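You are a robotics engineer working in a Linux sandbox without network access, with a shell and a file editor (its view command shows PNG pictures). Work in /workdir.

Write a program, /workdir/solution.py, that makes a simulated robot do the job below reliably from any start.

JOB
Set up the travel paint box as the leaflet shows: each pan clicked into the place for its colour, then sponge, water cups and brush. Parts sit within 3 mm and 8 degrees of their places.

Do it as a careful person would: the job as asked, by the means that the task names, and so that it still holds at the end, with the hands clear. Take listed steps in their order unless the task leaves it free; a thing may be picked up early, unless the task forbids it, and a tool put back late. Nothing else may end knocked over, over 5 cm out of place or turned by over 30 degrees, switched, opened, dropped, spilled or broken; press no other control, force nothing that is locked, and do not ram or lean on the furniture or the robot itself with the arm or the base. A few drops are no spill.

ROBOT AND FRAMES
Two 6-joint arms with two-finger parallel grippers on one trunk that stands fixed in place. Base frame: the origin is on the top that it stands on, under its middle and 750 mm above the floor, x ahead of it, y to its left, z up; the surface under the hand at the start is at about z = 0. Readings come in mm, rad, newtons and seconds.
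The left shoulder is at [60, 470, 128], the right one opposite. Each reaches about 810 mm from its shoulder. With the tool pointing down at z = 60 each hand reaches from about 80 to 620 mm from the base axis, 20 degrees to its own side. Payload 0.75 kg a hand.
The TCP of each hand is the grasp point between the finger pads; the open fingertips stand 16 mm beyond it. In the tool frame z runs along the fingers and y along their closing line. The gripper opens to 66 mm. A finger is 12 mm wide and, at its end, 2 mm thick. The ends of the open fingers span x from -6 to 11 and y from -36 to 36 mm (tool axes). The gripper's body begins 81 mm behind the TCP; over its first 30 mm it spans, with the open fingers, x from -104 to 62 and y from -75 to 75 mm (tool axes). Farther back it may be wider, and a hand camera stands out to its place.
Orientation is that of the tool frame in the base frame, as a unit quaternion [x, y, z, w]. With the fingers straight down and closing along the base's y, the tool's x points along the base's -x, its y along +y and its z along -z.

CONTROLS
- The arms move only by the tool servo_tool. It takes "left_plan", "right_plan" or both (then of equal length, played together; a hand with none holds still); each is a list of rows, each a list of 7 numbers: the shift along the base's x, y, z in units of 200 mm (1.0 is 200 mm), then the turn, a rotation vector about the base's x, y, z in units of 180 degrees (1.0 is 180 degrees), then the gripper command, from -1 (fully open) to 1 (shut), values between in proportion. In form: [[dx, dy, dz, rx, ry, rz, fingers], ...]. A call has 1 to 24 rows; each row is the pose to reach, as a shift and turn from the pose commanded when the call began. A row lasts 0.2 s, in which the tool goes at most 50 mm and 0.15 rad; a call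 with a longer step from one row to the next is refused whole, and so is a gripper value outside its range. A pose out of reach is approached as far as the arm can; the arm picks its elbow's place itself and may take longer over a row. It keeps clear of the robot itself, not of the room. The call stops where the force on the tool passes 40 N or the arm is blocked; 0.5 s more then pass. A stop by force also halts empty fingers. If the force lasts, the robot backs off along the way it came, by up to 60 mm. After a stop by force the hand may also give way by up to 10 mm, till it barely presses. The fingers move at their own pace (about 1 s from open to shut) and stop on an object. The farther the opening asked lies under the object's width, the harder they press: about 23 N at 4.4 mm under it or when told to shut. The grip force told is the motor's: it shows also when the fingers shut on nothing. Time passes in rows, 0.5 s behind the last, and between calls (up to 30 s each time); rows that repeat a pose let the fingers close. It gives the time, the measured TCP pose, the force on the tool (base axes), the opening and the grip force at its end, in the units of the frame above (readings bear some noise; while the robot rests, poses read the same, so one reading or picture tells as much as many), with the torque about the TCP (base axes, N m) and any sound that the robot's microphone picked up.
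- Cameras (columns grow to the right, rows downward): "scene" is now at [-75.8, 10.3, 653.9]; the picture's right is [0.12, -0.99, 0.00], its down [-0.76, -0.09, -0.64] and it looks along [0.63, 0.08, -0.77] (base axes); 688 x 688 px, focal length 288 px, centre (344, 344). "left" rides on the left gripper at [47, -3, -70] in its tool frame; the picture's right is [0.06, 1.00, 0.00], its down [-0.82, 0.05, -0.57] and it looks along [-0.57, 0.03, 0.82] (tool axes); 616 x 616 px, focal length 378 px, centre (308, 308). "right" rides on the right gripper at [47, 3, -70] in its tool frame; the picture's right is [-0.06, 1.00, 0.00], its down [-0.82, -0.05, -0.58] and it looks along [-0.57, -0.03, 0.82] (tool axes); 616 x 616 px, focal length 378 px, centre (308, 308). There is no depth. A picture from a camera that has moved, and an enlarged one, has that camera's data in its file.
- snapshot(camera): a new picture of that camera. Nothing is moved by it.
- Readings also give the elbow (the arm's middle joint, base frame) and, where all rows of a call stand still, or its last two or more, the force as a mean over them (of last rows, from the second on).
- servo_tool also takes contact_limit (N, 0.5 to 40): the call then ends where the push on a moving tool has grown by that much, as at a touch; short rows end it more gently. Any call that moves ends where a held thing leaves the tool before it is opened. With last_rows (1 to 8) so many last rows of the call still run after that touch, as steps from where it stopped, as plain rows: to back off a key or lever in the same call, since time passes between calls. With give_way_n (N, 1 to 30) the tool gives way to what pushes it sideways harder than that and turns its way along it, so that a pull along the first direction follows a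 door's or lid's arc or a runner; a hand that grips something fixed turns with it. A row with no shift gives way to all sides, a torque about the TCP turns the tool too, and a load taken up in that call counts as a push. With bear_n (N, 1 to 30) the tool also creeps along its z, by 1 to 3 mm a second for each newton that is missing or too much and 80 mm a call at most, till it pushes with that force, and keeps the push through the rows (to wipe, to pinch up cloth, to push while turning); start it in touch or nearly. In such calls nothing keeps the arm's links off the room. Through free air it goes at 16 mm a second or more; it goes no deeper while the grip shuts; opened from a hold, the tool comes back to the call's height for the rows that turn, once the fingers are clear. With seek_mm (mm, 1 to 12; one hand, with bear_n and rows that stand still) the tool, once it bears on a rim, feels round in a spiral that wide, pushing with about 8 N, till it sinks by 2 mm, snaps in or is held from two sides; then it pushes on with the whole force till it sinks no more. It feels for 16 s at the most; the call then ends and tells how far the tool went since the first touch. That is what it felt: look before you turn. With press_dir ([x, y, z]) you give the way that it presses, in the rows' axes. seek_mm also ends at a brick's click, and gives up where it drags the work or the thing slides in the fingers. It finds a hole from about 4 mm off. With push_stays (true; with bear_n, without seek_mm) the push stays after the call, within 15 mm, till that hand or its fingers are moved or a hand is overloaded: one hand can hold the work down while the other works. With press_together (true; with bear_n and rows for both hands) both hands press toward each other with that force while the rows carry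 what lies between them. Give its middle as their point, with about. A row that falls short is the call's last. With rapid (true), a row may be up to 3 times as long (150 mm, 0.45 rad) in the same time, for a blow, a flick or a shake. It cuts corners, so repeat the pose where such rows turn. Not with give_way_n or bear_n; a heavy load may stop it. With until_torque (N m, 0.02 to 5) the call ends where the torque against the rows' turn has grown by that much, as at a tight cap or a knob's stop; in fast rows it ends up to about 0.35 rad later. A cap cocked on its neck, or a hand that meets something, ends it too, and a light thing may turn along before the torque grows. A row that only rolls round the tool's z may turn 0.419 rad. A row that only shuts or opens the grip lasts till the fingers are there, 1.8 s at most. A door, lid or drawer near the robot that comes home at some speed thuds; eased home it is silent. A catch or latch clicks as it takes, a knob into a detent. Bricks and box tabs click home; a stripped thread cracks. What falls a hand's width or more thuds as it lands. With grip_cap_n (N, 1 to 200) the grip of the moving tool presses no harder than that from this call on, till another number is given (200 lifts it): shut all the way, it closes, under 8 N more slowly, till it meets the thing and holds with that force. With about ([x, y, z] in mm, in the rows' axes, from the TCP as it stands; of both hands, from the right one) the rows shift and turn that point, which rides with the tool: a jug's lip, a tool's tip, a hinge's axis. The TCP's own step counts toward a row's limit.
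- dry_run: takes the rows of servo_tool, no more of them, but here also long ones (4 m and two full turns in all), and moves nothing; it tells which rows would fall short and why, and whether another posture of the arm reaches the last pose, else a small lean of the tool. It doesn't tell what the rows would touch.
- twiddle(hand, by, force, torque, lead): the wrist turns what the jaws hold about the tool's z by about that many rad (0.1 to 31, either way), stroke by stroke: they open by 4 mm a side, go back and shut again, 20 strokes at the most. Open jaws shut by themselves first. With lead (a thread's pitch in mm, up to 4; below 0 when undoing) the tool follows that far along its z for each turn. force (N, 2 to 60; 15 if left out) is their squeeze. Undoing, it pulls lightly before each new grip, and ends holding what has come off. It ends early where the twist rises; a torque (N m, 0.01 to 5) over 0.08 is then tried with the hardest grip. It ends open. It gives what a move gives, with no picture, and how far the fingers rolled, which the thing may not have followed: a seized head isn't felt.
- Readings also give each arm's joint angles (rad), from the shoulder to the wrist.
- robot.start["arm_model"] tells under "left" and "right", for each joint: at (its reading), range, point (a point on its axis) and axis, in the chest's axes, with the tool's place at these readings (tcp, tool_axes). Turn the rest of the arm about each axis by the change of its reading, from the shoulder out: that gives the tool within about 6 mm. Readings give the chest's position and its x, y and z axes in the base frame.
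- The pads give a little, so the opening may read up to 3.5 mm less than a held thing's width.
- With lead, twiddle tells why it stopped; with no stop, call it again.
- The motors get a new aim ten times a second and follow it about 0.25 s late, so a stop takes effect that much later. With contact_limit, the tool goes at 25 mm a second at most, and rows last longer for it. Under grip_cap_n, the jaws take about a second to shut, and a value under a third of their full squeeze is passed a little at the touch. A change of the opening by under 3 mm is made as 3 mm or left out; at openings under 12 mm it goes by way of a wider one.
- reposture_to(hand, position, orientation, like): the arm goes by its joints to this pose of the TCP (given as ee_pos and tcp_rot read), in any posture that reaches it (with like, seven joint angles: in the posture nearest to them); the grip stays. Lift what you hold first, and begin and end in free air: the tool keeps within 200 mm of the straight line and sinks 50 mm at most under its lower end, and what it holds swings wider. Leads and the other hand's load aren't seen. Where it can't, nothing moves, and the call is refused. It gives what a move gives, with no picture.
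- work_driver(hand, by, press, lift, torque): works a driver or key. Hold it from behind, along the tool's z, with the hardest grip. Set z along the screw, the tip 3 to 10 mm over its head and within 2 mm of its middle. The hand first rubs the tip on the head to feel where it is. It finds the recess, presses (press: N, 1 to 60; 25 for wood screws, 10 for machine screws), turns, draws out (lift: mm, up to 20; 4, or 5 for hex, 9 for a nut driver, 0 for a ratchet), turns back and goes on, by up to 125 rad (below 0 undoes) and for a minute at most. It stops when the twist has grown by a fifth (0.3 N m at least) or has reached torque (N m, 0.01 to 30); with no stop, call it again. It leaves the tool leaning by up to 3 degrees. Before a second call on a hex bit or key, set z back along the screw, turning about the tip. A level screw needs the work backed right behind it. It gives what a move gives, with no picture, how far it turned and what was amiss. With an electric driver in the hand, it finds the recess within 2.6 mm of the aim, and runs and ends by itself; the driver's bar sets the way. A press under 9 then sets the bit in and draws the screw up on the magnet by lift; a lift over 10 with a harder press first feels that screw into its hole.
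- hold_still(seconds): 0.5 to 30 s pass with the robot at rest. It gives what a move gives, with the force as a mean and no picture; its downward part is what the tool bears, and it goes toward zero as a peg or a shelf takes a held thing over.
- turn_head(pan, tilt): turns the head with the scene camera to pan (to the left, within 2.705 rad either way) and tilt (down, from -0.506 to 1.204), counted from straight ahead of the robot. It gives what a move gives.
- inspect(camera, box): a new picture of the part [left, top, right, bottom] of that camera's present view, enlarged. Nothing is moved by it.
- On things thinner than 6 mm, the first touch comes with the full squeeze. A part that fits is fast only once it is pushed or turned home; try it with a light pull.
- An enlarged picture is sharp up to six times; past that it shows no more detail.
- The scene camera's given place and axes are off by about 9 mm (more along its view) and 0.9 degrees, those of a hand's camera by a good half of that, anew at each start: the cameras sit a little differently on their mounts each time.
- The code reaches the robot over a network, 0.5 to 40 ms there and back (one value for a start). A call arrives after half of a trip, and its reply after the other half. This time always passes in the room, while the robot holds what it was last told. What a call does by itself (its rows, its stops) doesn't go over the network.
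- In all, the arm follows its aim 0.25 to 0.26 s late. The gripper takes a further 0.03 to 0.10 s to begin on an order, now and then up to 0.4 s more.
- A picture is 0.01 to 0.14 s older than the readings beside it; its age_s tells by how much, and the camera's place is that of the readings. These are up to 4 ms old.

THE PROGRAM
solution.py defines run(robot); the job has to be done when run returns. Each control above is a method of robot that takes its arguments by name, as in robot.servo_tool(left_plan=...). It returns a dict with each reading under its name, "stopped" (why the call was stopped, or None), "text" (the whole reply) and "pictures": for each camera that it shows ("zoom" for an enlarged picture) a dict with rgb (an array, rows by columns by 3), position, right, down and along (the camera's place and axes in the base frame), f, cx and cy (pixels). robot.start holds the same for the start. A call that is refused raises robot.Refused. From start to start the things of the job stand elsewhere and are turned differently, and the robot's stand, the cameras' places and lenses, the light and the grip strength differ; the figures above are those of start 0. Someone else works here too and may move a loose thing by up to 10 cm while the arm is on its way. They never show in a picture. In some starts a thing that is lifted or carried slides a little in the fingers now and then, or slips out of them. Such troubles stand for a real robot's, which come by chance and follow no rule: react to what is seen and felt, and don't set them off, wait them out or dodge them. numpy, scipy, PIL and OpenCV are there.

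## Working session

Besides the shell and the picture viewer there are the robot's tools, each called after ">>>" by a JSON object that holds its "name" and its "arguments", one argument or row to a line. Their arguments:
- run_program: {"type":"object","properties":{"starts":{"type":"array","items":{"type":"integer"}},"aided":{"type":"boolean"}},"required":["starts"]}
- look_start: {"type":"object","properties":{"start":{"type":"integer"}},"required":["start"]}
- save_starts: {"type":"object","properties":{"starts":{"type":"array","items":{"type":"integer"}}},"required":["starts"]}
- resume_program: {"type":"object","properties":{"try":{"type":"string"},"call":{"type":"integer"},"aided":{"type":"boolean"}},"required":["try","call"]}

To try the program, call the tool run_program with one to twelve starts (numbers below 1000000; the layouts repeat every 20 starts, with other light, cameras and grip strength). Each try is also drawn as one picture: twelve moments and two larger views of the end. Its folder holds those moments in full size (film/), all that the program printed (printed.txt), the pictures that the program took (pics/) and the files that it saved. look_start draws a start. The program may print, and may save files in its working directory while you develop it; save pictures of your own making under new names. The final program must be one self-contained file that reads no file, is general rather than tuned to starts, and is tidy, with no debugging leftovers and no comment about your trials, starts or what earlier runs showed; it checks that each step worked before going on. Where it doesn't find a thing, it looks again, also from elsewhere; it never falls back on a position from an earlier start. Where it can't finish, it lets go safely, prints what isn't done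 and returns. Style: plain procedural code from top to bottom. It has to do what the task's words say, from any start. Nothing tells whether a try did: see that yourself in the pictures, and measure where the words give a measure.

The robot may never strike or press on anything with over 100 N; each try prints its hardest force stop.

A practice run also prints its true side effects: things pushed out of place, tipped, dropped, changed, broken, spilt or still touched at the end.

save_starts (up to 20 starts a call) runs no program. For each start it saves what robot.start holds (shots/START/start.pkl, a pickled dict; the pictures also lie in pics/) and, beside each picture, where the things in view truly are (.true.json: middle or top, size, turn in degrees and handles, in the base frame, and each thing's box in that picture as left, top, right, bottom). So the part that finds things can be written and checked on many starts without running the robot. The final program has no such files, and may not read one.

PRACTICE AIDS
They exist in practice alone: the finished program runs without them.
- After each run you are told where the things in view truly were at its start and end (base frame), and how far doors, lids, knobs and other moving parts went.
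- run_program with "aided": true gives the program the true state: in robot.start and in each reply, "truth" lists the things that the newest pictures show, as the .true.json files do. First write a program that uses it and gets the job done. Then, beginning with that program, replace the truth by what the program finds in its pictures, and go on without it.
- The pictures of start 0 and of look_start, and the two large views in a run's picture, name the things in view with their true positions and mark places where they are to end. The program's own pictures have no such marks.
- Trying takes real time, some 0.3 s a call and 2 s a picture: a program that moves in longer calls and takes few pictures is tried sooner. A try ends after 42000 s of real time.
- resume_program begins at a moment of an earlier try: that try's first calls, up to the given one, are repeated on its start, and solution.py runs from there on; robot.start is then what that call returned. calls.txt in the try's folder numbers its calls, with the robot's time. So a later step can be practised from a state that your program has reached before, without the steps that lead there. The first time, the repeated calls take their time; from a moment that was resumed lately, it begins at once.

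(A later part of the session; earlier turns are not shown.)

View /tmp/v.png

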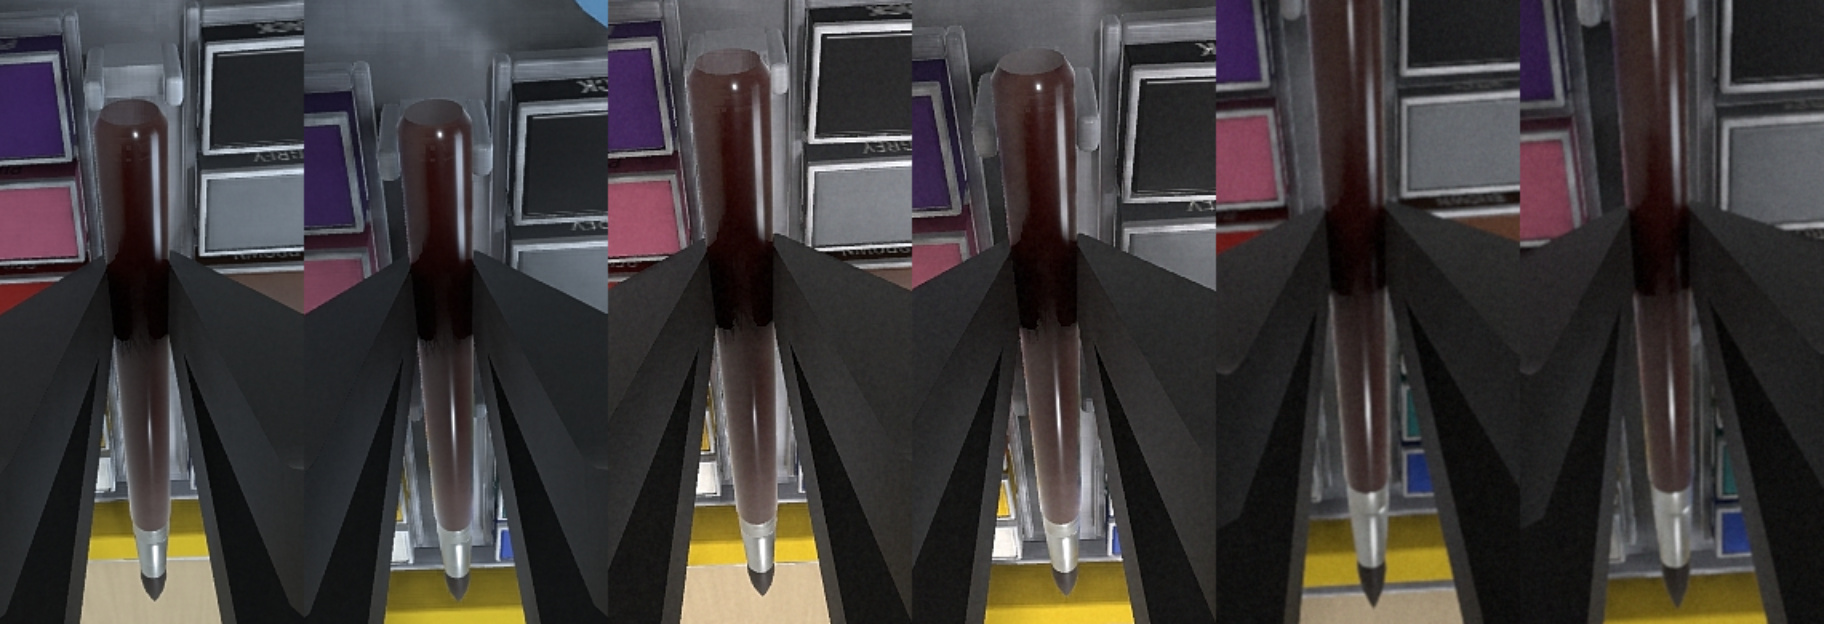

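```bash
cd /workdir && ls && wc -l src/*.py && cat src/p9_task.py
```

```text
an1.py
an2.py
an3.py
an4.py
an5.py
an6.py
boxfit0.py
boxfit1.pkl
boxfit1.py
build.sh
cal0.py
core.py
cup0.py
cup1.py
dev.py
dev2.py
dev3.py
devhook.py
devsetup.py
edit1.py
edit2.py
exp.py
exp_gather.py
fing0.py
fing1.py
lib0.py
lib1.py
pan0.py
parfit.py
pics
runs
shots
solution.py
src
src_v1
start0
stats.py
sub.py
summ.py
t_a.py
t_box.py
t_br.py
t_chk.py
t_comp.py
t_dry.py
t_dry2.py
t_fit.py
t_not.py
t_ov.py
t_plan.py
t_surv.py
tmp_a.py
tmp_b.py
tr.sh
  133 src/p1_geom.py
  159 src/p2_models.py
  196 src/p3_vision.py
  154 src/p4_motion.py
  117 src/p5_calibrate.py
  138 src/p6_world.py
  181 src/p7_seeing.py
  192 src/p8_planning.py
  428 src/p9_task.py
 1698 total


# ---------------------------------------------------------------- looking round

def parking_pose(hand):
    return pose(DOWN, (300, 540 * SIDE[hand], 280))


def park(cell, hands):
    for hand in hands:
        if not is_near(true_pose(cell, hand), parking_pose(hand), 50, 0.3):
            travel(cell, hand, parking_pose(hand))


def take_turn(cell, hand, gap):
    """Sends the other hand out of the way; this one opens to gap as it moves next."""
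    park(cell, [other for other in SIDE if other != hand])
    cell[hand]["grip"] = 1 - gap / 33


def scene_view(cell, area):
    """One sharp picture from the head that shows the points area, put together from enlarged ones."""
    head = cell["head"]
    u, side = project(head, area), int(0.42 * head["f"])
    size = np.array(head["rgb"].shape[1::-1])
    counts = np.minimum(np.ceil(np.ptp(u, axis=0) / side), size // side).astype(int)
    left, top = np.clip((u.min(0) + u.max(0) - counts * side) / 2, 0, size - counts * side).astype(int)
    tiles = [[take_picture(cell, "scene", (x, y, x + side, y + side)) for x in left + side * np.arange(counts[0])]
             for y in top + side * np.arange(counts[1])]
    rgb = np.vstack([np.hstack([tile["rgb"] for tile in row]) for row in tiles])
    return dict(make_view(dict(tiles[0][0], rgb=rgb), head["T"]), white=head.get("white"))


def seek_box(cell):
    """Looks over the table for the box. Gives the view and the box's pose in it, or None."""
    for pan, tilt in ((0, 1.0), (0.3, 0.9), (-0.3, 0.9)):
        send(cell, "turn_head", pan=pan, tilt=tilt)
        whole = take_picture(cell, "scene")
        cell["head"] = make_view(whole, camera_pose(whole))
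        view = scene_view(cell, corners((60, -600, 0), (620, 600, 0)))
        for yaw in (0, 0.25, -0.25):
            for place in ((x, y, RIB_LEVEL) for x in (300, 450) for y in (0, 170, -170)):
                box = find_box(view, pose(turn(yaw * EZ), place), 110, 0.1)
                if box is not None:
                    return view, box
    return None


def set_box(cell, T):
    cell["box"] = pose(turn(turn_vector(T[:3, :3])[2] * EZ), (*T[:2, 3], RIB_LEVEL))
    for thing in cell["things"]:
        if thing["done"]:
            thing["T"] = place_of(cell, thing)


def filled_box(cell, view):
    """The edges of the box and of the parts in it, as far as those parts let the view show them."""
    model, solids, eye = BOX_MODEL, [KIT[2] + (0, 0, 0, 0.8)], apply(inverse(cell["box"]), view["T"][:3, 3])
    inside = [thing for thing in cell["things"] if thing["done"]]
    for thing in inside:
        solids.append(moved_solid(thing["place"], KINDS[thing["kind"]]["solid"]))
        model = model[clearance(solids[-1], model[:, :3]) > 3]
    model = np.vstack([model] + [moved_model(thing["place"], thing["model"]) for thing in inside])
    for planes in solids:
        model = model[~hides(planes + (0, 0, 0, 1.2), eye, model[:, :3])]
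    return model


def see_box(cell, view):
    """The box's pose in a view, or None. As the box may slide, this renews its place."""
    model = filled_box(cell, view)
    view = behind(view, [hull_of(thing, 1.5) for thing in loose_things(cell) if thing["T"] is not None])
    for reaches in ((4, 3, 2, 1, 1), (10, 8, 6, 4, 2, 1, 1)):
        box, share, length = fit_model(view, model, cell["box"], reaches, spread=(4, 4, 1.5, 0.008, 0.008, 0.015))
        if share > 0.48 and length > 300:
            set_box(cell, box)
            return box
    return None


def is_seated(cell, view, box, thing):
    """Whether the view, in which the box has the pose box, shows the thing in its place."""
    kind, place = thing["kind"], box @ thing["place"]
    view = behind(view, other_solids(cell, thing, -1.2) + [moved_solid(box, KIT[2])])
    spread = (3, 3, 1.5) + (1.5 / np.abs(KINDS[kind]["hull"]).max(),) * 3
    T, share, _ = fit_model(view, thing["model"], place, (3, 2, 1, 0.6), spread=spread)
    return bool(share > 0.45 and is_near(aligned(kind, T, place), place, 2.3, 0.1) and has_colour(view, thing, T))


def survey(cell, view):
    """Finds the parts in a view from above. Gives the spots at which there is much to see."""
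    view = behind(view, supports(cell)[1:3] + ROBOT)
    spots, busy = open_spots(cell, view)
    identify(cell, view, spots)
    return spots[busy > 0.12]


def note_clutter(cell, spots):
    """Keeps what else stands beside the board, so that the hands stay clear of it."""
    spots = spots[~on_board(cell, spots, -35) & (least_clearance(other_solids(cell) + ROBOT, spots[:, None]) > 22)]
    groups = [spots[np.linalg.norm(spots - spot, axis=1) < 70] * (1, 1, 0) for spot in spots]
    cell["clutter"] = [solid(np.vstack(group[:, None] + prism(6, 0, 30, 6))) for group in groups]


def search_with_hands(cell, wanted):
    """Looks down from one place after another until the wanted things are found."""
    for y in (0, 170, 340, -170, -340):
        for x in (0, -150, 130):
            if all(thing["T"] is not None for thing in wanted):
                return
            target = apply(cell["box"], (x, y, 0))
            options = [(hand, viewing_pose(cell, hand, target, 260, R @ DOWN)) for hand in SIDE for R in spins(8)]
            hand, tool = min(options, key=lambda option: strain(cell, option[0], option[1][None])[0]
                             + max(30 - room_for(fixed_solids(cell), option[1][None], 66)[0], 0))
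            take_turn(cell, hand, 66)
            if travel(cell, hand, tool):
                survey(cell, hand_view(cell, hand))


def search(cell, thing):
    """Finds the box and all loose parts anew from the head, and this thing also from elsewhere if need be."""
    park(cell, SIDE)
    for other in loose_things(cell):
        other.update(T=None, seated=False)
    view = scene_view(cell, apply(cell["box"], corners((-240, -470, -18), (330, 470, 0))))
    if see_box(cell, view) is None:
        box = find_box(view, cell["box"], 110, 0.15, filled_box(cell, view))
        set_box(cell, cell["box"] if box is None else box)
    note_clutter(cell, survey(cell, view))
    if thing["T"] is None and len(thing["missed_at"]) < 3 and is_seated(cell, view, cell["box"], thing):
        thing["T"] = place_of(cell, thing)
    search_with_hands(cell, [thing])


def look_at(cell, hand, thing):
    """Renews the thing's pose from close by. It becomes None where the thing isn't seen there."""
    kind, view, centre = thing["kind"], hand_view(cell, hand), thing["T"][:3, 3]
    box = see_box(cell, view) if over_box(cell, centre) else None
    thing["seated"] = box is not None and is_seated(cell, view, box, thing)
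    if thing["seated"]:
        thing["T"] = box @ thing["place"]
        return True
    partly = behind(view, other_solids(cell, thing, -1.2))
    T, share, _ = seek_kind(partly, supports(cell) + other_solids(cell, thing), kind, centre, 14, [thing["T"]])
    if share < 0.5 or not has_colour(partly, thing, T):
        thing.update(T=None, missed_at=thing["missed_at"] + [centre])
        return False
    thing.update(T=squared(kind, T), missed_at=[])
    notice_others(cell, view, thing, centre)
    return True


def see_held(cell, hand, view, thing, meant):
    """The pose in the tool's frame of the held thing, which may have slid from the one meant; or None."""
    model, grain = thing["model"], KINDS[thing["kind"]]["grain"]
    view = dict(view, T=mount(cell, hand), solids=finger_solids(gap_of(cell, hand)))
    turns = np.array([turn(a * EY) @ meant[:3, :3] for a in np.arange(-0.6, 0.61, 0.04)])
    fits = [fit_model(view, model, T, grain * np.array([2, 1.2, 0.7, 0.4, 0.3]), meant, (3, 0.4, 3, 0.02, 0.3, 0.02))
            for T in propose(view, model, turns, meant[:3, 3], 14, grain, 4) + [meant]]
    T, share, _ = max(fits, key=merit)
    return aligned(thing["kind"], T, meant) if share > 0.45 else None


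# ---------------------------------------------------------------- handling the parts

SQUEEZE = {"pan": 18, "sponge": 8, "cup": 9, "brush": 12}


def is_home(thing):
    return thing["seated"] and thing["clicked"]


def holds(cell, move):
    return max(move["width"] - 7, 4) < gap_of(cell, move["hand"]) < move["width"] + 3.5


def let_go(cell, hand, opening):
    set_gap(cell, hand, opening)
    move_to(cell, hand, [above(true_pose(cell, hand), LOOK_HEIGHT)], 8)


def grip(cell, thing, move):
    """Shuts the fingers on the thing. Where that sits fast, the hand gives way until both touch it."""
    hand, before = move["hand"], true_pose(cell, move["hand"])
    set_gap(cell, hand, 0, grip_cap_n=SQUEEZE[thing["kind"]])
    excess = gap_of(cell, hand) - move["width"]
    if 1 < excess < 8:
        now = true_pose(cell, hand)
        move_to(cell, hand, [shifted(now, np.sign((now - before)[:3, 3] @ now[:3, 1]) * excess / 2 * now[:3, 1])], 2)
    return holds(cell, move)


def pick_up(cell, thing, ways, move):
    """Goes to the thing, looks at it and lifts it. Gives the move so begun, or None."""
    for _ in range(3):
        hand, tool = move["hand"], move["tool"]
        take_turn(cell, hand, move["opening"])
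        if not (travel(cell, hand, above(tool, LOOK_HEIGHT)) and look_at(cell, hand, thing)) or is_home(thing):
            break
        move = choose_move(cell, thing, ways, near=tool)
        if move is None:
            break
        if move["hand"] == hand and is_near(move["tool"], tool, 15, 0.4):
            tool = move["tool"]
            set_gap(cell, hand, move["opening"])
            if (move_to(cell, hand, [above(tool, 20), tool], 7) and is_near(true_pose(cell, hand), tool, 4, 0.1)
                    and grip(cell, thing, move) and move_to(cell, hand, [above(tool, 25)], 8) and holds(cell, move)):
                return move
            let_go(cell, hand, move["opening"])
            break
    thing["failed"].append(tool)
    return None


def take_aim(cell, thing, move):
    """Looks how the thing sits in the fingers and where its goal is.

    Gives the tool pose that joins them, or None where there is no room for it."""
    hand = move["hand"]
    view = hand_view(cell, hand)
    held = see_held(cell, hand, view, thing, move["meant"])
    if held is not None:
        move["held"] = held
    thing["T"] = true_pose(cell, hand) @ move["held"]
    if move["final"]:
        box = see_box(cell, view)
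        move["goal"] = (cell["box"] if box is None else box) @ move["place"]
    else:
        notice_others(cell, behind(view, [hull_of(thing)]), thing, move["goal"][:3, 3])
    tool, body = move["goal"] @ inverse(move["held"]), apply(move["goal"], KINDS[thing["kind"]]["skin"])
    is_free = all(clearance(hull_of(other), body).min() > 0 for other in loose_things(cell, thing) if other["T"] is not None)
    fits = angles_for(cell, hand, tool) is not None and room_for(obstacles(cell, thing), tool[None], move["opening"])[0] > -2
    return tool if is_free and fits else None


def lower(cell, thing, move):
    """Carries the held thing over its goal and lowers it. Returns whether it has come down there.

    In the box it takes aim once more from just above, and again whenever the thing catches on a rib."""
    hand = move["hand"]
    if not travel(cell, hand, above(move["goal"] @ inverse(move["held"]), 30), thing, move["held"]):
        return False
    for tries_left in range(5 if move["final"] else 0, -1, -1):
        tool = take_aim(cell, thing, move) if holds(cell, move) else None
        if tool is None:
            return False
        if tries_left < 5:
            move_to(cell, hand, [above(tool, 7), above(tool, -1.5)], 3)
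            miss = difference(true_pose(cell, hand) @ move["held"], move["goal"])[:3]
            is_level = thing["kind"] != "brush" or abs(miss @ move["goal"][:3, 2]) < 1.1
            if miss[2] < 2.1 and is_level or miss[2] < 5 and not tries_left:
                return True
            if miss[2] > 5:
                break
        move_to(cell, hand, [above(tool, 10)], 6)
    move_to(cell, hand, [above(tool, 40)], 8)
    return False


def other_spot(cell, thing, move, tried):
    """The best free spot, away from those tried, on which to lay down the thing as it is held; or None."""
    spots = [T for T in free_spots(cell, thing) if not any(is_near(T, other, 40, 9) for other in tried)]
    goals = np.reshape([T @ pose(R) for T in spots for R in KINDS[thing["kind"]]["same"]], (-1, 4, 4))
    costs = tool_costs(cell, goals @ inverse(move["held"]), move["opening"], obstacles(cell, thing), 0.5)
    costs = costs[list(SIDE).index(move["hand"])]
    return goals[np.argmin(costs)] if np.isfinite(costs).any() else None


def put_down(cell, thing, move):
    """Sets the held thing down at its goal, else on a free spot, else where it was taken from."""
    hand, tried = move["hand"], []
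    move.update(meant=move["held"], place=inverse(cell["box"]) @ move["goal"], opening=move["width"] + 6)
    while not lower(cell, thing, move):
        if not holds(cell, move):
            thing["T"] = None
            return
        tried.append(move["goal"])
        spot = other_spot(cell, thing, move, tried) if len(tried) < 3 else None
        if spot is None:
            travel(cell, hand, above(move["tool"], 30), thing, move["held"])
            move_to(cell, hand, [above(move["tool"], 7), move["tool"]], 3)
            break
        move.update(goal=spot, final=False)
    thing["T"] = true_pose(cell, hand) @ move["held"]
    let_go(cell, hand, move["opening"])
    look_at(cell, hand, thing)


def move_once(cell, thing, aside=False):
    """Takes the thing one step on the way to its place. Returns False where there is no way."""
    ways = plan_ways(cell, thing, aside)
    move = choose_move(cell, thing, ways)
    if move is None:
        return False
    move = pick_up(cell, thing, ways, move)
    if move is not None:
        clicks = cell["clicks"]
        thing.update(failed=[], seated=False)
        put_down(cell, thing, move)
        thing["clicked"] = thing["kind"] != "pan" or cell["clicks"] > clicks
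    return True


def make_room(cell, thing):
    """Moves aside the loose part that is nearest to the thing or to its place."""
    points = np.array([thing["T"][:3, 3], place_of(cell, thing)[:3, 3]])
    gaps = [(clearance(hull_of(other), points).min(), other) for other in loose_things(cell, thing) if other["T"] is not None]
    return any(move_once(cell, other, aside=True) for gap, other in sorted(gaps, key=lambda pair: pair[0]) if gap < 60)


def look_from_above(cell, thing, gap):
    """Takes a hand over the thing's place to look at it.

    If it is seated, gives the hand and the tool pose that puts the fingertips on its top; else None."""
    centre = place_of(cell, thing)[:3, 3]
    top = pose(cell["box"][:3, :3] @ ACROSS, centre + apply(pose(thing["place"][:3, :3]), KINDS[thing["kind"]]["hull"]).max(0) * EZ)
    tools = np.array([top @ pose(R @ DOWN) @ pose(p=-TIP) for R in spins(2)])
    costs = tool_costs(cell, shifted(tools, 10 * EZ), gap, fixed_solids(cell), 0.5)
    costs += [[0 if is_near(true_pose(cell, hand), tool, 80, 1.5) else 1.5 for tool in tools] for hand in SIDE]
    i, j = np.unravel_index(np.argmin(costs), costs.shape)
    hand = list(SIDE)[i]
    take_turn(cell, hand, gap)
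    if travel(cell, hand, above(tools[j], 20)) and look_at(cell, hand, thing) and thing["seated"]:
        return hand, shifted(tools[j], thing["T"][:3, 3] - centre)
    return None


def click_in(cell, thing):
    """Presses on the seated pan with both fingertips, harder each time. Returns whether it was heard to snap in."""
    clicks, found = cell["clicks"], look_from_above(cell, thing, 13)
    if found is None:
        return False
    hand, tool = found
    if move_to(cell, hand, [above(tool, 8), tool], 4):
        touch = read_angles(cell, hand)
        for force in (14, 22, 28, 33):
            if cell["clicks"] > clicks or not push_down(cell, hand, touch, force):
                break
    move_to(cell, hand, [above(tool, 25)], 8)
    return cell["clicks"] > clicks


def settle(cell, thing):
    """Makes sure of a part that lies at its place: a pan is pressed home, all else is looked at."""
    if thing["clicked"]:
        look_from_above(cell, thing, 45)
    else:
        thing["clicked"] = click_in(cell, thing) or thing["seated"] and click_in(cell, thing)


# ---------------------------------------------------------------- the job

TIME_LIMIT = 6000


def install(cell, thing):
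    """Works on one part until it sits in its place; a pan must also have clicked."""
    thing.update(seated=False, missed_at=[])
    for _ in range(10):
        if thing["T"] is None:
            search(cell, thing)
        if thing["T"] is not None and not is_home(thing) and is_near(thing["T"], place_of(cell, thing), 8, 9):
            settle(cell, thing)
        elif thing["T"] is None:
            return
        if is_home(thing) or cell["reply"]["time"] > TIME_LIMIT:
            break
        if thing["T"] is not None and not move_once(cell, thing) and not make_room(cell, thing):
            cell["clutter"] = []
    thing["done"] = is_home(thing)


def check_box(cell):
    """Presses in any pan that was heard to pop out, and marks the parts that the head doesn't see in place."""
    pans = [thing for thing in cell["things"] if thing["kind"] == "pan" and thing["done"]]
    for thing in pans[::-1]:
        if cell["clicks"] < len(pans):
            click_in(cell, thing)
            thing["done"] = thing["seated"]
    park(cell, SIDE)
    view = scene_view(cell, apply(cell["box"], corners((-70, -125, -5), (70, 125, 25))))
    box = see_box(cell, view)
    for thing in cell["things"]:
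        thing["done"] = thing["done"] and is_seated(cell, view, cell["box"] if box is None else box, thing)


def get_ready(cell):
    """Finds the box, calibrates the arms and the head on it, and finds the parts."""
    for hand in SIDE:
        move_to(cell, hand, [parking_pose(hand)], 40)
        reset_aim(cell, hand)
    found = seek_box(cell)
    if found is None:
        return False
    view, box = found
    set_box(cell, box)
    cell["box_guess"] = cell["box"]
    for hand in SIDE:
        take_turn(cell, hand, 66)
        if not (calibrate(cell, hand) or calibrate(cell, hand)):
            return False
    view["T"] = cell["head"]["T"] = cell["box"] @ inverse(box) @ view["T"]
    view["white"] = cell["head"]["white"] = white_of(cell, [view])
    note_clutter(cell, survey(cell, view))
    cell["bare"] = view
    search_with_hands(cell, cell["things"])
    return True


def run(robot):
    things = list_things()
    cell = {"robot": robot, "reply": robot.start, "things": things, "clicks": 0, "sightings": [], "clutter": []}
    for hand in SIDE:
        tool = read_pose(cell, hand)
        cell[hand] = {"aim": tool, "grip": -1.0, "ways": np.zeros(6), "trim": np.zeros((2, 6)), "errors": np.zeros(18),
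                      "mount": inverse(tool) @ camera_pose(robot.start["pictures"][hand]), "white": None}
    if get_ready(cell):
        steps = [[thing for thing in things if thing["kind"] == kind] for kind in KINDS]
        for step in steps + [things]:
            for _ in range(2):
                to_do = [thing for thing in step if not thing["done"]]
                for thing in to_do:
                    install(cell, thing)
                if to_do:
                    check_box(cell)
    park(cell, SIDE if "box" in cell else ())
    missing = [thing["name"] for thing in loose_things(cell)]
    print("Not done: " + ", ".join(missing) if missing else "The paint box is set up.")
```

```bash
cd /workdir && cat src/p1_geom.py src/p2_models.py
```

```text
import numpy as np
import cv2
from scipy.ndimage import gaussian_filter1d
from scipy.optimize import least_squares, linear_sum_assignment
from scipy.sparse import csr_matrix
from scipy.spatial import ConvexHull
from scipy.spatial.transform import Rotation

SIDE = {"left": 1, "right": -1}
EX, EY, EZ = np.eye(3)
DOWN = np.diag([-1.0, 1.0, -1.0])


# ---------------------------------------------------------------- geometry

def turn(vector):
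    return Rotation.from_rotvec(np.asarray(vector, float)).as_matrix()


def turn_vector(R):
    return Rotation.from_matrix(R).as_rotvec()


def pose(R=None, p=(0, 0, 0)):
    T = np.eye(4)
    T[:3, 3] = p
    if R is not None:
        T[:3, :3] = R
    return T


def inverse(T):
    return pose(T[:3, :3].T, -T[:3, :3].T @ T[:3, 3])


def apply(T, X):
    return np.asarray(X, float) @ T[:3, :3].T + T[:3, 3]


def shifted(T, d):
    return T + pose(p=d) - np.eye(4)


def nudged(T, x):
    """T shifted by x[:3] and turned about its own origin by x[3:]."""
    return pose(turn(x[3:]) @ T[:3, :3], T[:3, 3] + x[:3])


def difference(A, B):
    """The shift and turn that take pose B to pose A."""
    return np.r_[A[:3, 3] - B[:3, 3], turn_vector(A[:3, :3] @ B[:3, :3].T)]


def is_near(A, B, mm, rad):
    d = difference(A, B)
    return np.linalg.norm(d[:3]) < mm and np.linalg.norm(d[3:]) < rad


def unit(v):
    return v / (np.linalg.norm(v, axis=-1, keepdims=True) + 1e-12)


def corners(low, high):
    return np.array([(x, y, z) for x in (low[0], high[0]) for y in (low[1], high[1])
                     for z in (low[2], high[2])], float)


def spins(count):
    return [turn(a * EZ) for a in np.arange(count) * 2 * np.pi / count]


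def prism(radius, low, high, sides=12):
    return np.array([R @ (radius, 0, z) for R in spins(sides) for z in (low, high)])


def solid(points):
    """The convex hull of points as planes: inside is where all are negative."""
    return np.unique(ConvexHull(points).equations.round(6), axis=0)


def moved_solid(T, planes):
    normals = planes[:, :3] @ T[:3, :3].T
    return np.c_[normals, planes[:, 3] - normals @ T[:3, 3]]


def clearance(planes, X):
    """How far the points X are outside a solid, at least; negative inside."""
    return (planes[:, :3] @ X.reshape(-1, 3).T + planes[:, 3:]).max(0).reshape(X.shape[:-1])


def hides(planes, eye, X):
    """Which of the points X the solid hides from the eye."""
    start = planes[:, :3] @ eye + planes[:, 3]
    rate = (X - eye) @ planes[:, :3].T + 1e-9
    t = -start / rate
    enter = np.where(rate < 0, t, 0).max(1)
    leave = np.where(rate > 0, t, 1).min(1)
    return (np.minimum(leave, 1) - enter) * np.linalg.norm(X - eye, axis=1) > 0.3


# ---------------------------------------------------------------- the arms' kinematics

def forward(hand, q):
    """Tool pose and Jacobian at the six joint angles q."""
    s = SIDE[hand]
    links = ((60, 470 * s, 128), (0, 0, 0), (59.55, 0, 300), (0, 0, 0), (0, 0, 300), (0, 0, 0))
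    R, p, axes, points = np.eye(3), np.zeros(3), np.zeros((6, 3)), np.zeros((6, 3))
    for j in range(6):
        p = p + R @ links[j]
        c, n = np.cos(q[j]), np.sin(q[j])
        if j in (1, 2, 4):
            axes[j], R = R[:, 1], R @ ((c, 0, n), (0, 1, 0), (-n, 0, c))
        else:
            axes[j], R = -s * R[:, 2], R @ ((c, s * n, 0), (-s * n, c, 0), (0, 0, 1))
        points[j] = p
    p = p + 199.8 * R[:, 2]
    return pose(R, p), np.hstack([np.cross(axes, p - points), axes]).T


def backward(hand, T):
    """Joint angles (elbow up, wrist bent down) for one or many tool poses T; NaN where out of reach."""
    s = SIDE[hand]
    x, y, z = np.moveaxis(T[..., :3, 3] - 199.8 * T[..., :3, 2] - (60, 470 * s, 128), -1, 0)
    upper, fore, crook, far = np.hypot(59.55, 300), 300, np.arctan2(59.55, 300), np.sqrt(x ** 2 + y ** 2 + z ** 2)
    far = np.where((far > 60) & (far < upper + fore), far, np.nan)
    lean = np.arctan2(np.hypot(x, y), z) - np.arccos((upper ** 2 + far ** 2 - fore ** 2) / (2 * upper * far))
    bend = np.pi - np.arccos((upper ** 2 + fore ** 2 - far ** 2) / (2 * upper * fore))
    azimuth, pitch = np.arctan2(y, x), lean + bend
    out, side = (np.stack([np.cos(a), np.sin(a), 0 * a], -1) for a in (azimuth, azimuth + np.pi / 2))
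    along = np.sin(pitch)[..., None] * out + np.cos(pitch)[..., None] * EZ
    W = np.stack([np.cross(side, along), side, along], -2) @ T[..., :3, :3]
    return np.stack([-s * azimuth, lean - crook, bend + crook, -s * np.arctan2(W[..., 1, 2], W[..., 0, 2]),
                     np.arccos(np.clip(W[..., 2, 2], -1, 1)), -s * np.arctan2(W[..., 2, 1], -W[..., 2, 0])], -1)


# ---------------------------------------------------------------- what the things look like
# A model is a table of short edge pieces. Its columns: place, piece vector, the way to the
# brighter side (zero if unknown), the normals of the two faces that meet there, and its sort.

MARKING, OUTLINE, RIB, GROOVE, CREASE = range(5)
NONE = np.zeros(3)


def line(a, b, sort, face=EZ, other=None, bright=NONE, spacing=3.0):
    a, b = np.array(a, float), np.array(b, float)
    n = max(1, int(round(np.linalg.norm(b - a) / spacing)))
    rest = np.r_[(b - a) / n, bright, face, face if other is None else other, sort]
    return np.c_[a + np.outer((np.arange(n) + 0.5) / n, b - a), np.tile(rest, (n, 1))]


def circle(centre, radius, sort, pieces, face=(0, 1), bright=(0, 0)):
    """A circle round z. The face's normal and the brighter side are given as (outward, upward)."""
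    ways = [np.array([np.cos(a), np.sin(a), 0]) for a in np.linspace(0, 2 * np.pi, pieces + 1)]
    return np.vstack([line(centre + radius * a, centre + radius * b, sort, face[0] * a + face[1] * EZ,
                           bright=bright[0] * a + bright[1] * EZ, spacing=9) for a, b in zip(ways, ways[1:])])


def moved_model(T, model):
    vectors = model[:, 3:15].reshape(-1, 4, 3) @ T[:3, :3].T
    return np.c_[apply(T, model[:, :3]), vectors.reshape(-1, 12), model[:, 15]]


def block_model(size, sort, rounding=0.0, spacing=3.0):
    """The twelve edges of a block; a rounded edge is made of three."""
    half, rows = np.array(size) / 2, []
    bounds = np.linspace(0, np.pi / 2, 4 if rounding else 2)
    for i in range(3):
        along, u, v = np.roll(np.eye(3), -i, 0)
        for a, b in ((u, v), (u, -v), (-u, v), (-u, -v)):
            faces = np.outer(np.cos(bounds), a) + np.outer(np.sin(bounds), b)
            for face, other in zip(faces, faces[1:]):
                middle = (a + b) * (half - rounding) + rounding * unit(face + other)
                rows.append(line(middle - 0.93 * along * half, middle + 0.93 * along * half,
                                 sort, face, other, spacing=spacing))
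    return np.vstack(rows)


def round_model(profile, facets, spacing=3.0):
    """The outline of a body turned about z, from its (radius, z) profile, bottom to top."""
    rows, step = [], 2 * np.pi / facets
    path = np.array([(0, profile[0][1])] + list(profile) + [(0, profile[-1][1])], float)
    slopes = unit(np.diff(path, axis=0))
    for angle in np.arange(facets) * step:
        def at(r, z, a):
            return np.array([r * np.cos(angle + a), r * np.sin(angle + a), z])

        def normal(i, a):
            return at(slopes[i, 1], -slopes[i, 0], a)

        for i in (1, len(path) - 2):
            rows.append(line(at(*path[i], -step / 2), at(*path[i], step / 2), OUTLINE,
                             normal(i - 1, 0), normal(i, 0), spacing=9))
        for i in np.nonzero(np.diff(path[:, 1]) > 3)[0]:
            rows.append(line(at(*path[i], 0), at(*path[i + 1], 0), OUTLINE,
                             normal(i, -step / 2), normal(i, step / 2), spacing=spacing))
    return np.vstack(rows)


def block_patches(size, faces):
    """Points on these faces of a block, each with its normal; they miss the writing on a pan's label."""
    inner = np.array([(x, y, z) for x in (-0.6, 0, 0.6) for y in (-0.85, -0.72, 0.72, 0.85) for z in (-0.1, 0.1, 0.3)])
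    return np.unique([np.r_[np.where(face, face, p) * size / 2, face] for face in faces for p in inner], axis=0)


def round_patches(rings):
    """Points on rings round z, each ring given as radius, height and the (outward, upward) normal."""
    return np.array([np.r_[R @ (r, 0, z), R @ (out, 0, up)] for r, z, out, up in rings for R in spins(12)])


def pan_model(white):
    """A white body with paint sunk into its top and a label round it; both hardly show on the white pan."""
    half = np.array((9.5, 15, 6))
    rows = [block_model((19, 30, 11.9), OUTLINE)] + white * [block_model((18.5, 29.6, 11.5), CREASE)]
    for out, along in ((EX, EY), (-EX, EY), (EY, EX), (-EY, EX)):
        a, b = (out - along) * half + 1.2 * along, (out + along) * half - 1.2 * along
        if white:
            rows.append(line(a + 5.45 * EZ - 1.15 * out, b + 5.45 * EZ - 1.15 * out, GROOVE, EZ, 0.6 * EZ - 0.8 * out))
        else:
            rows.append(line(a + 6 * EZ - out, b + 6 * EZ - out, MARKING, bright=out))
            rows += [line(a + z * EZ, b + z * EZ, MARKING, out, bright=np.sign(z) * EZ) for z in (-3.0, 4.05)]
    return np.vstack(rows)


def sponge_model():
    return np.vstack([block_model((16.1, 76.4, 20), OUTLINE, 1.8, 4), block_model((15.6, 75.2, 19.6), CREASE, 0, 4)])


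def cup_model():
    return np.vstack([round_model([(17.2, -14.05), (17.3, 11.9), (17.75, 11.9), (17.75, 14.05)], 36),
                      circle(14.05 * EZ, 15.55, MARKING, 36, bright=(1, 0))])


def brush_model():
    """The brush along z, with its bristles up. But for its ferrule, it is darker than what lies behind."""
    profile = [(3.5, -71), (4.2, -68.5), (4.35, -45), (4.45, -8), (4.1, 22), (3.2, 48.5), (3.2, 54), (2.5, 60), (0.2, 71)]
    outline = round_model(profile, 18, 4)
    dark = (np.abs(outline[:, 2:3] - 35) > 13.5) & (outline[:, 2:3] > -70)
    outline[:, 6:9] = dark * unit(outline[:, 9:12] + outline[:, 12:15])
    return np.vstack([outline, circle(22 * EZ, 4.1, MARKING, 12, (1, 0), (0, 1)),
                      circle(48.5 * EZ, 3.2, MARKING, 12, (1, 0), (0, -1))])


def finger_model(gap):
    rows = []
    for s in (1, -1):
        tip_out, back, tip_in, tip_far, inner = (np.array(P) * (1, s, 1) + (0, s * gap / 2, 0) for P in (
            (9, 1.45, 16), (14.9, 15.3, -14.6), (9, -0.1, 16), (-1, -0.1, 16), (-12.1, 3, -14.6)))
        for p, q, bright, n in ((tip_out, back, EX, 12), (tip_in, tip_far, -s * EY, 8), (tip_far, inner, -s * EY, 12)):
            rows.append(line(p + 0.08 * (q - p), q + 0.08 * (p - q), MARKING, -EZ, bright=bright,
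                             spacing=0.84 * np.linalg.norm(q - p) / n))
    return np.vstack(rows)


def hand_points():
    """Points all over a shut hand in its tool frame, each with the side to which it opens."""
    sections = np.array([(-81, -36, 28, 3, 42), (-14.6, -12.1, 14.9, 3, 15.3), (16, -1, 9, 0, 1.6)]).T
    rows = []
    for z in (16, 13, 10, 6, 1, -6, -14.6, -30, -50, -81):
        x0, x1, y0, y1 = (np.interp(z, sections[0], column) for column in sections[1:])
        rows += [(x, s * y, z, s) for x in (x0, (x0 + x1) / 2, x1) for y in (y0, y1) for s in (1, -1)]
    rows += [(x, y, -81, 0) for x in (-104, 62) for y in np.linspace(-75, 75, 9)]
    rows += [(x, y, -81, 0) for x in (-70, -35, 0, 30) for y in (-75, 75)]
    rows += [(x, y, -115, 0) for x in (-104, 62) for y in (-75, 75)]
    rows += [(x, y, z, 0) for x, z in ((64, -58), (77, -77)) for y in (-24, 0, 24)]
    return np.array(rows + [(*p, 0) for p in prism(50, -240, -170, 6)])


def finger_solids(gap):
    return [solid(HAND[HAND[:, 3] == s, :3] + s * (gap / 2 - 0.75) * EY) for s in (1, -1)]


def box_model():
    """The ridges of the box. Its frame: the middle of its floor, at the height of the pockets' ribs."""
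    rows = []
    for s in (1, -1):
        for i in range(7):
            y = 4.3 + 23 * (i - 3)
            rows.append(line((s * 13.6, y, 0), (s * 40.8, y, 0), RIB, spacing=4))
        for x in (10.5, 43.9):
            rows.append(line((s * x, -64.8, 0.3), (s * x, 73.2, 0.3), RIB, spacing=4))
        rows.append(line((-35.5, 95 + s * 9.8, 2.9), (35.5, 95 + s * 9.8, 2.9), RIB, spacing=4))
        rows.append(line((s * 39.9, 88, 2.9), (s * 39.9, 102, 2.9), RIB))
        rows.append(circle(np.array([s * 27.2, -93.35, 2.15]), 19, RIB, 28))
        rows.append(line((s * 60.5, -113, 9.15), (s * 60.5, 113, 9.15), RIB, spacing=6))
        rows.append(line((-54, s * 118.9, 9.15), (54, s * 118.9, 9.15), RIB, spacing=5))
    return np.vstack(rows)


HAND = hand_points()
TIP = np.array([4.0, 0, 16])
BOX_MODEL = box_model()
RIB_LEVEL = 18.0
```

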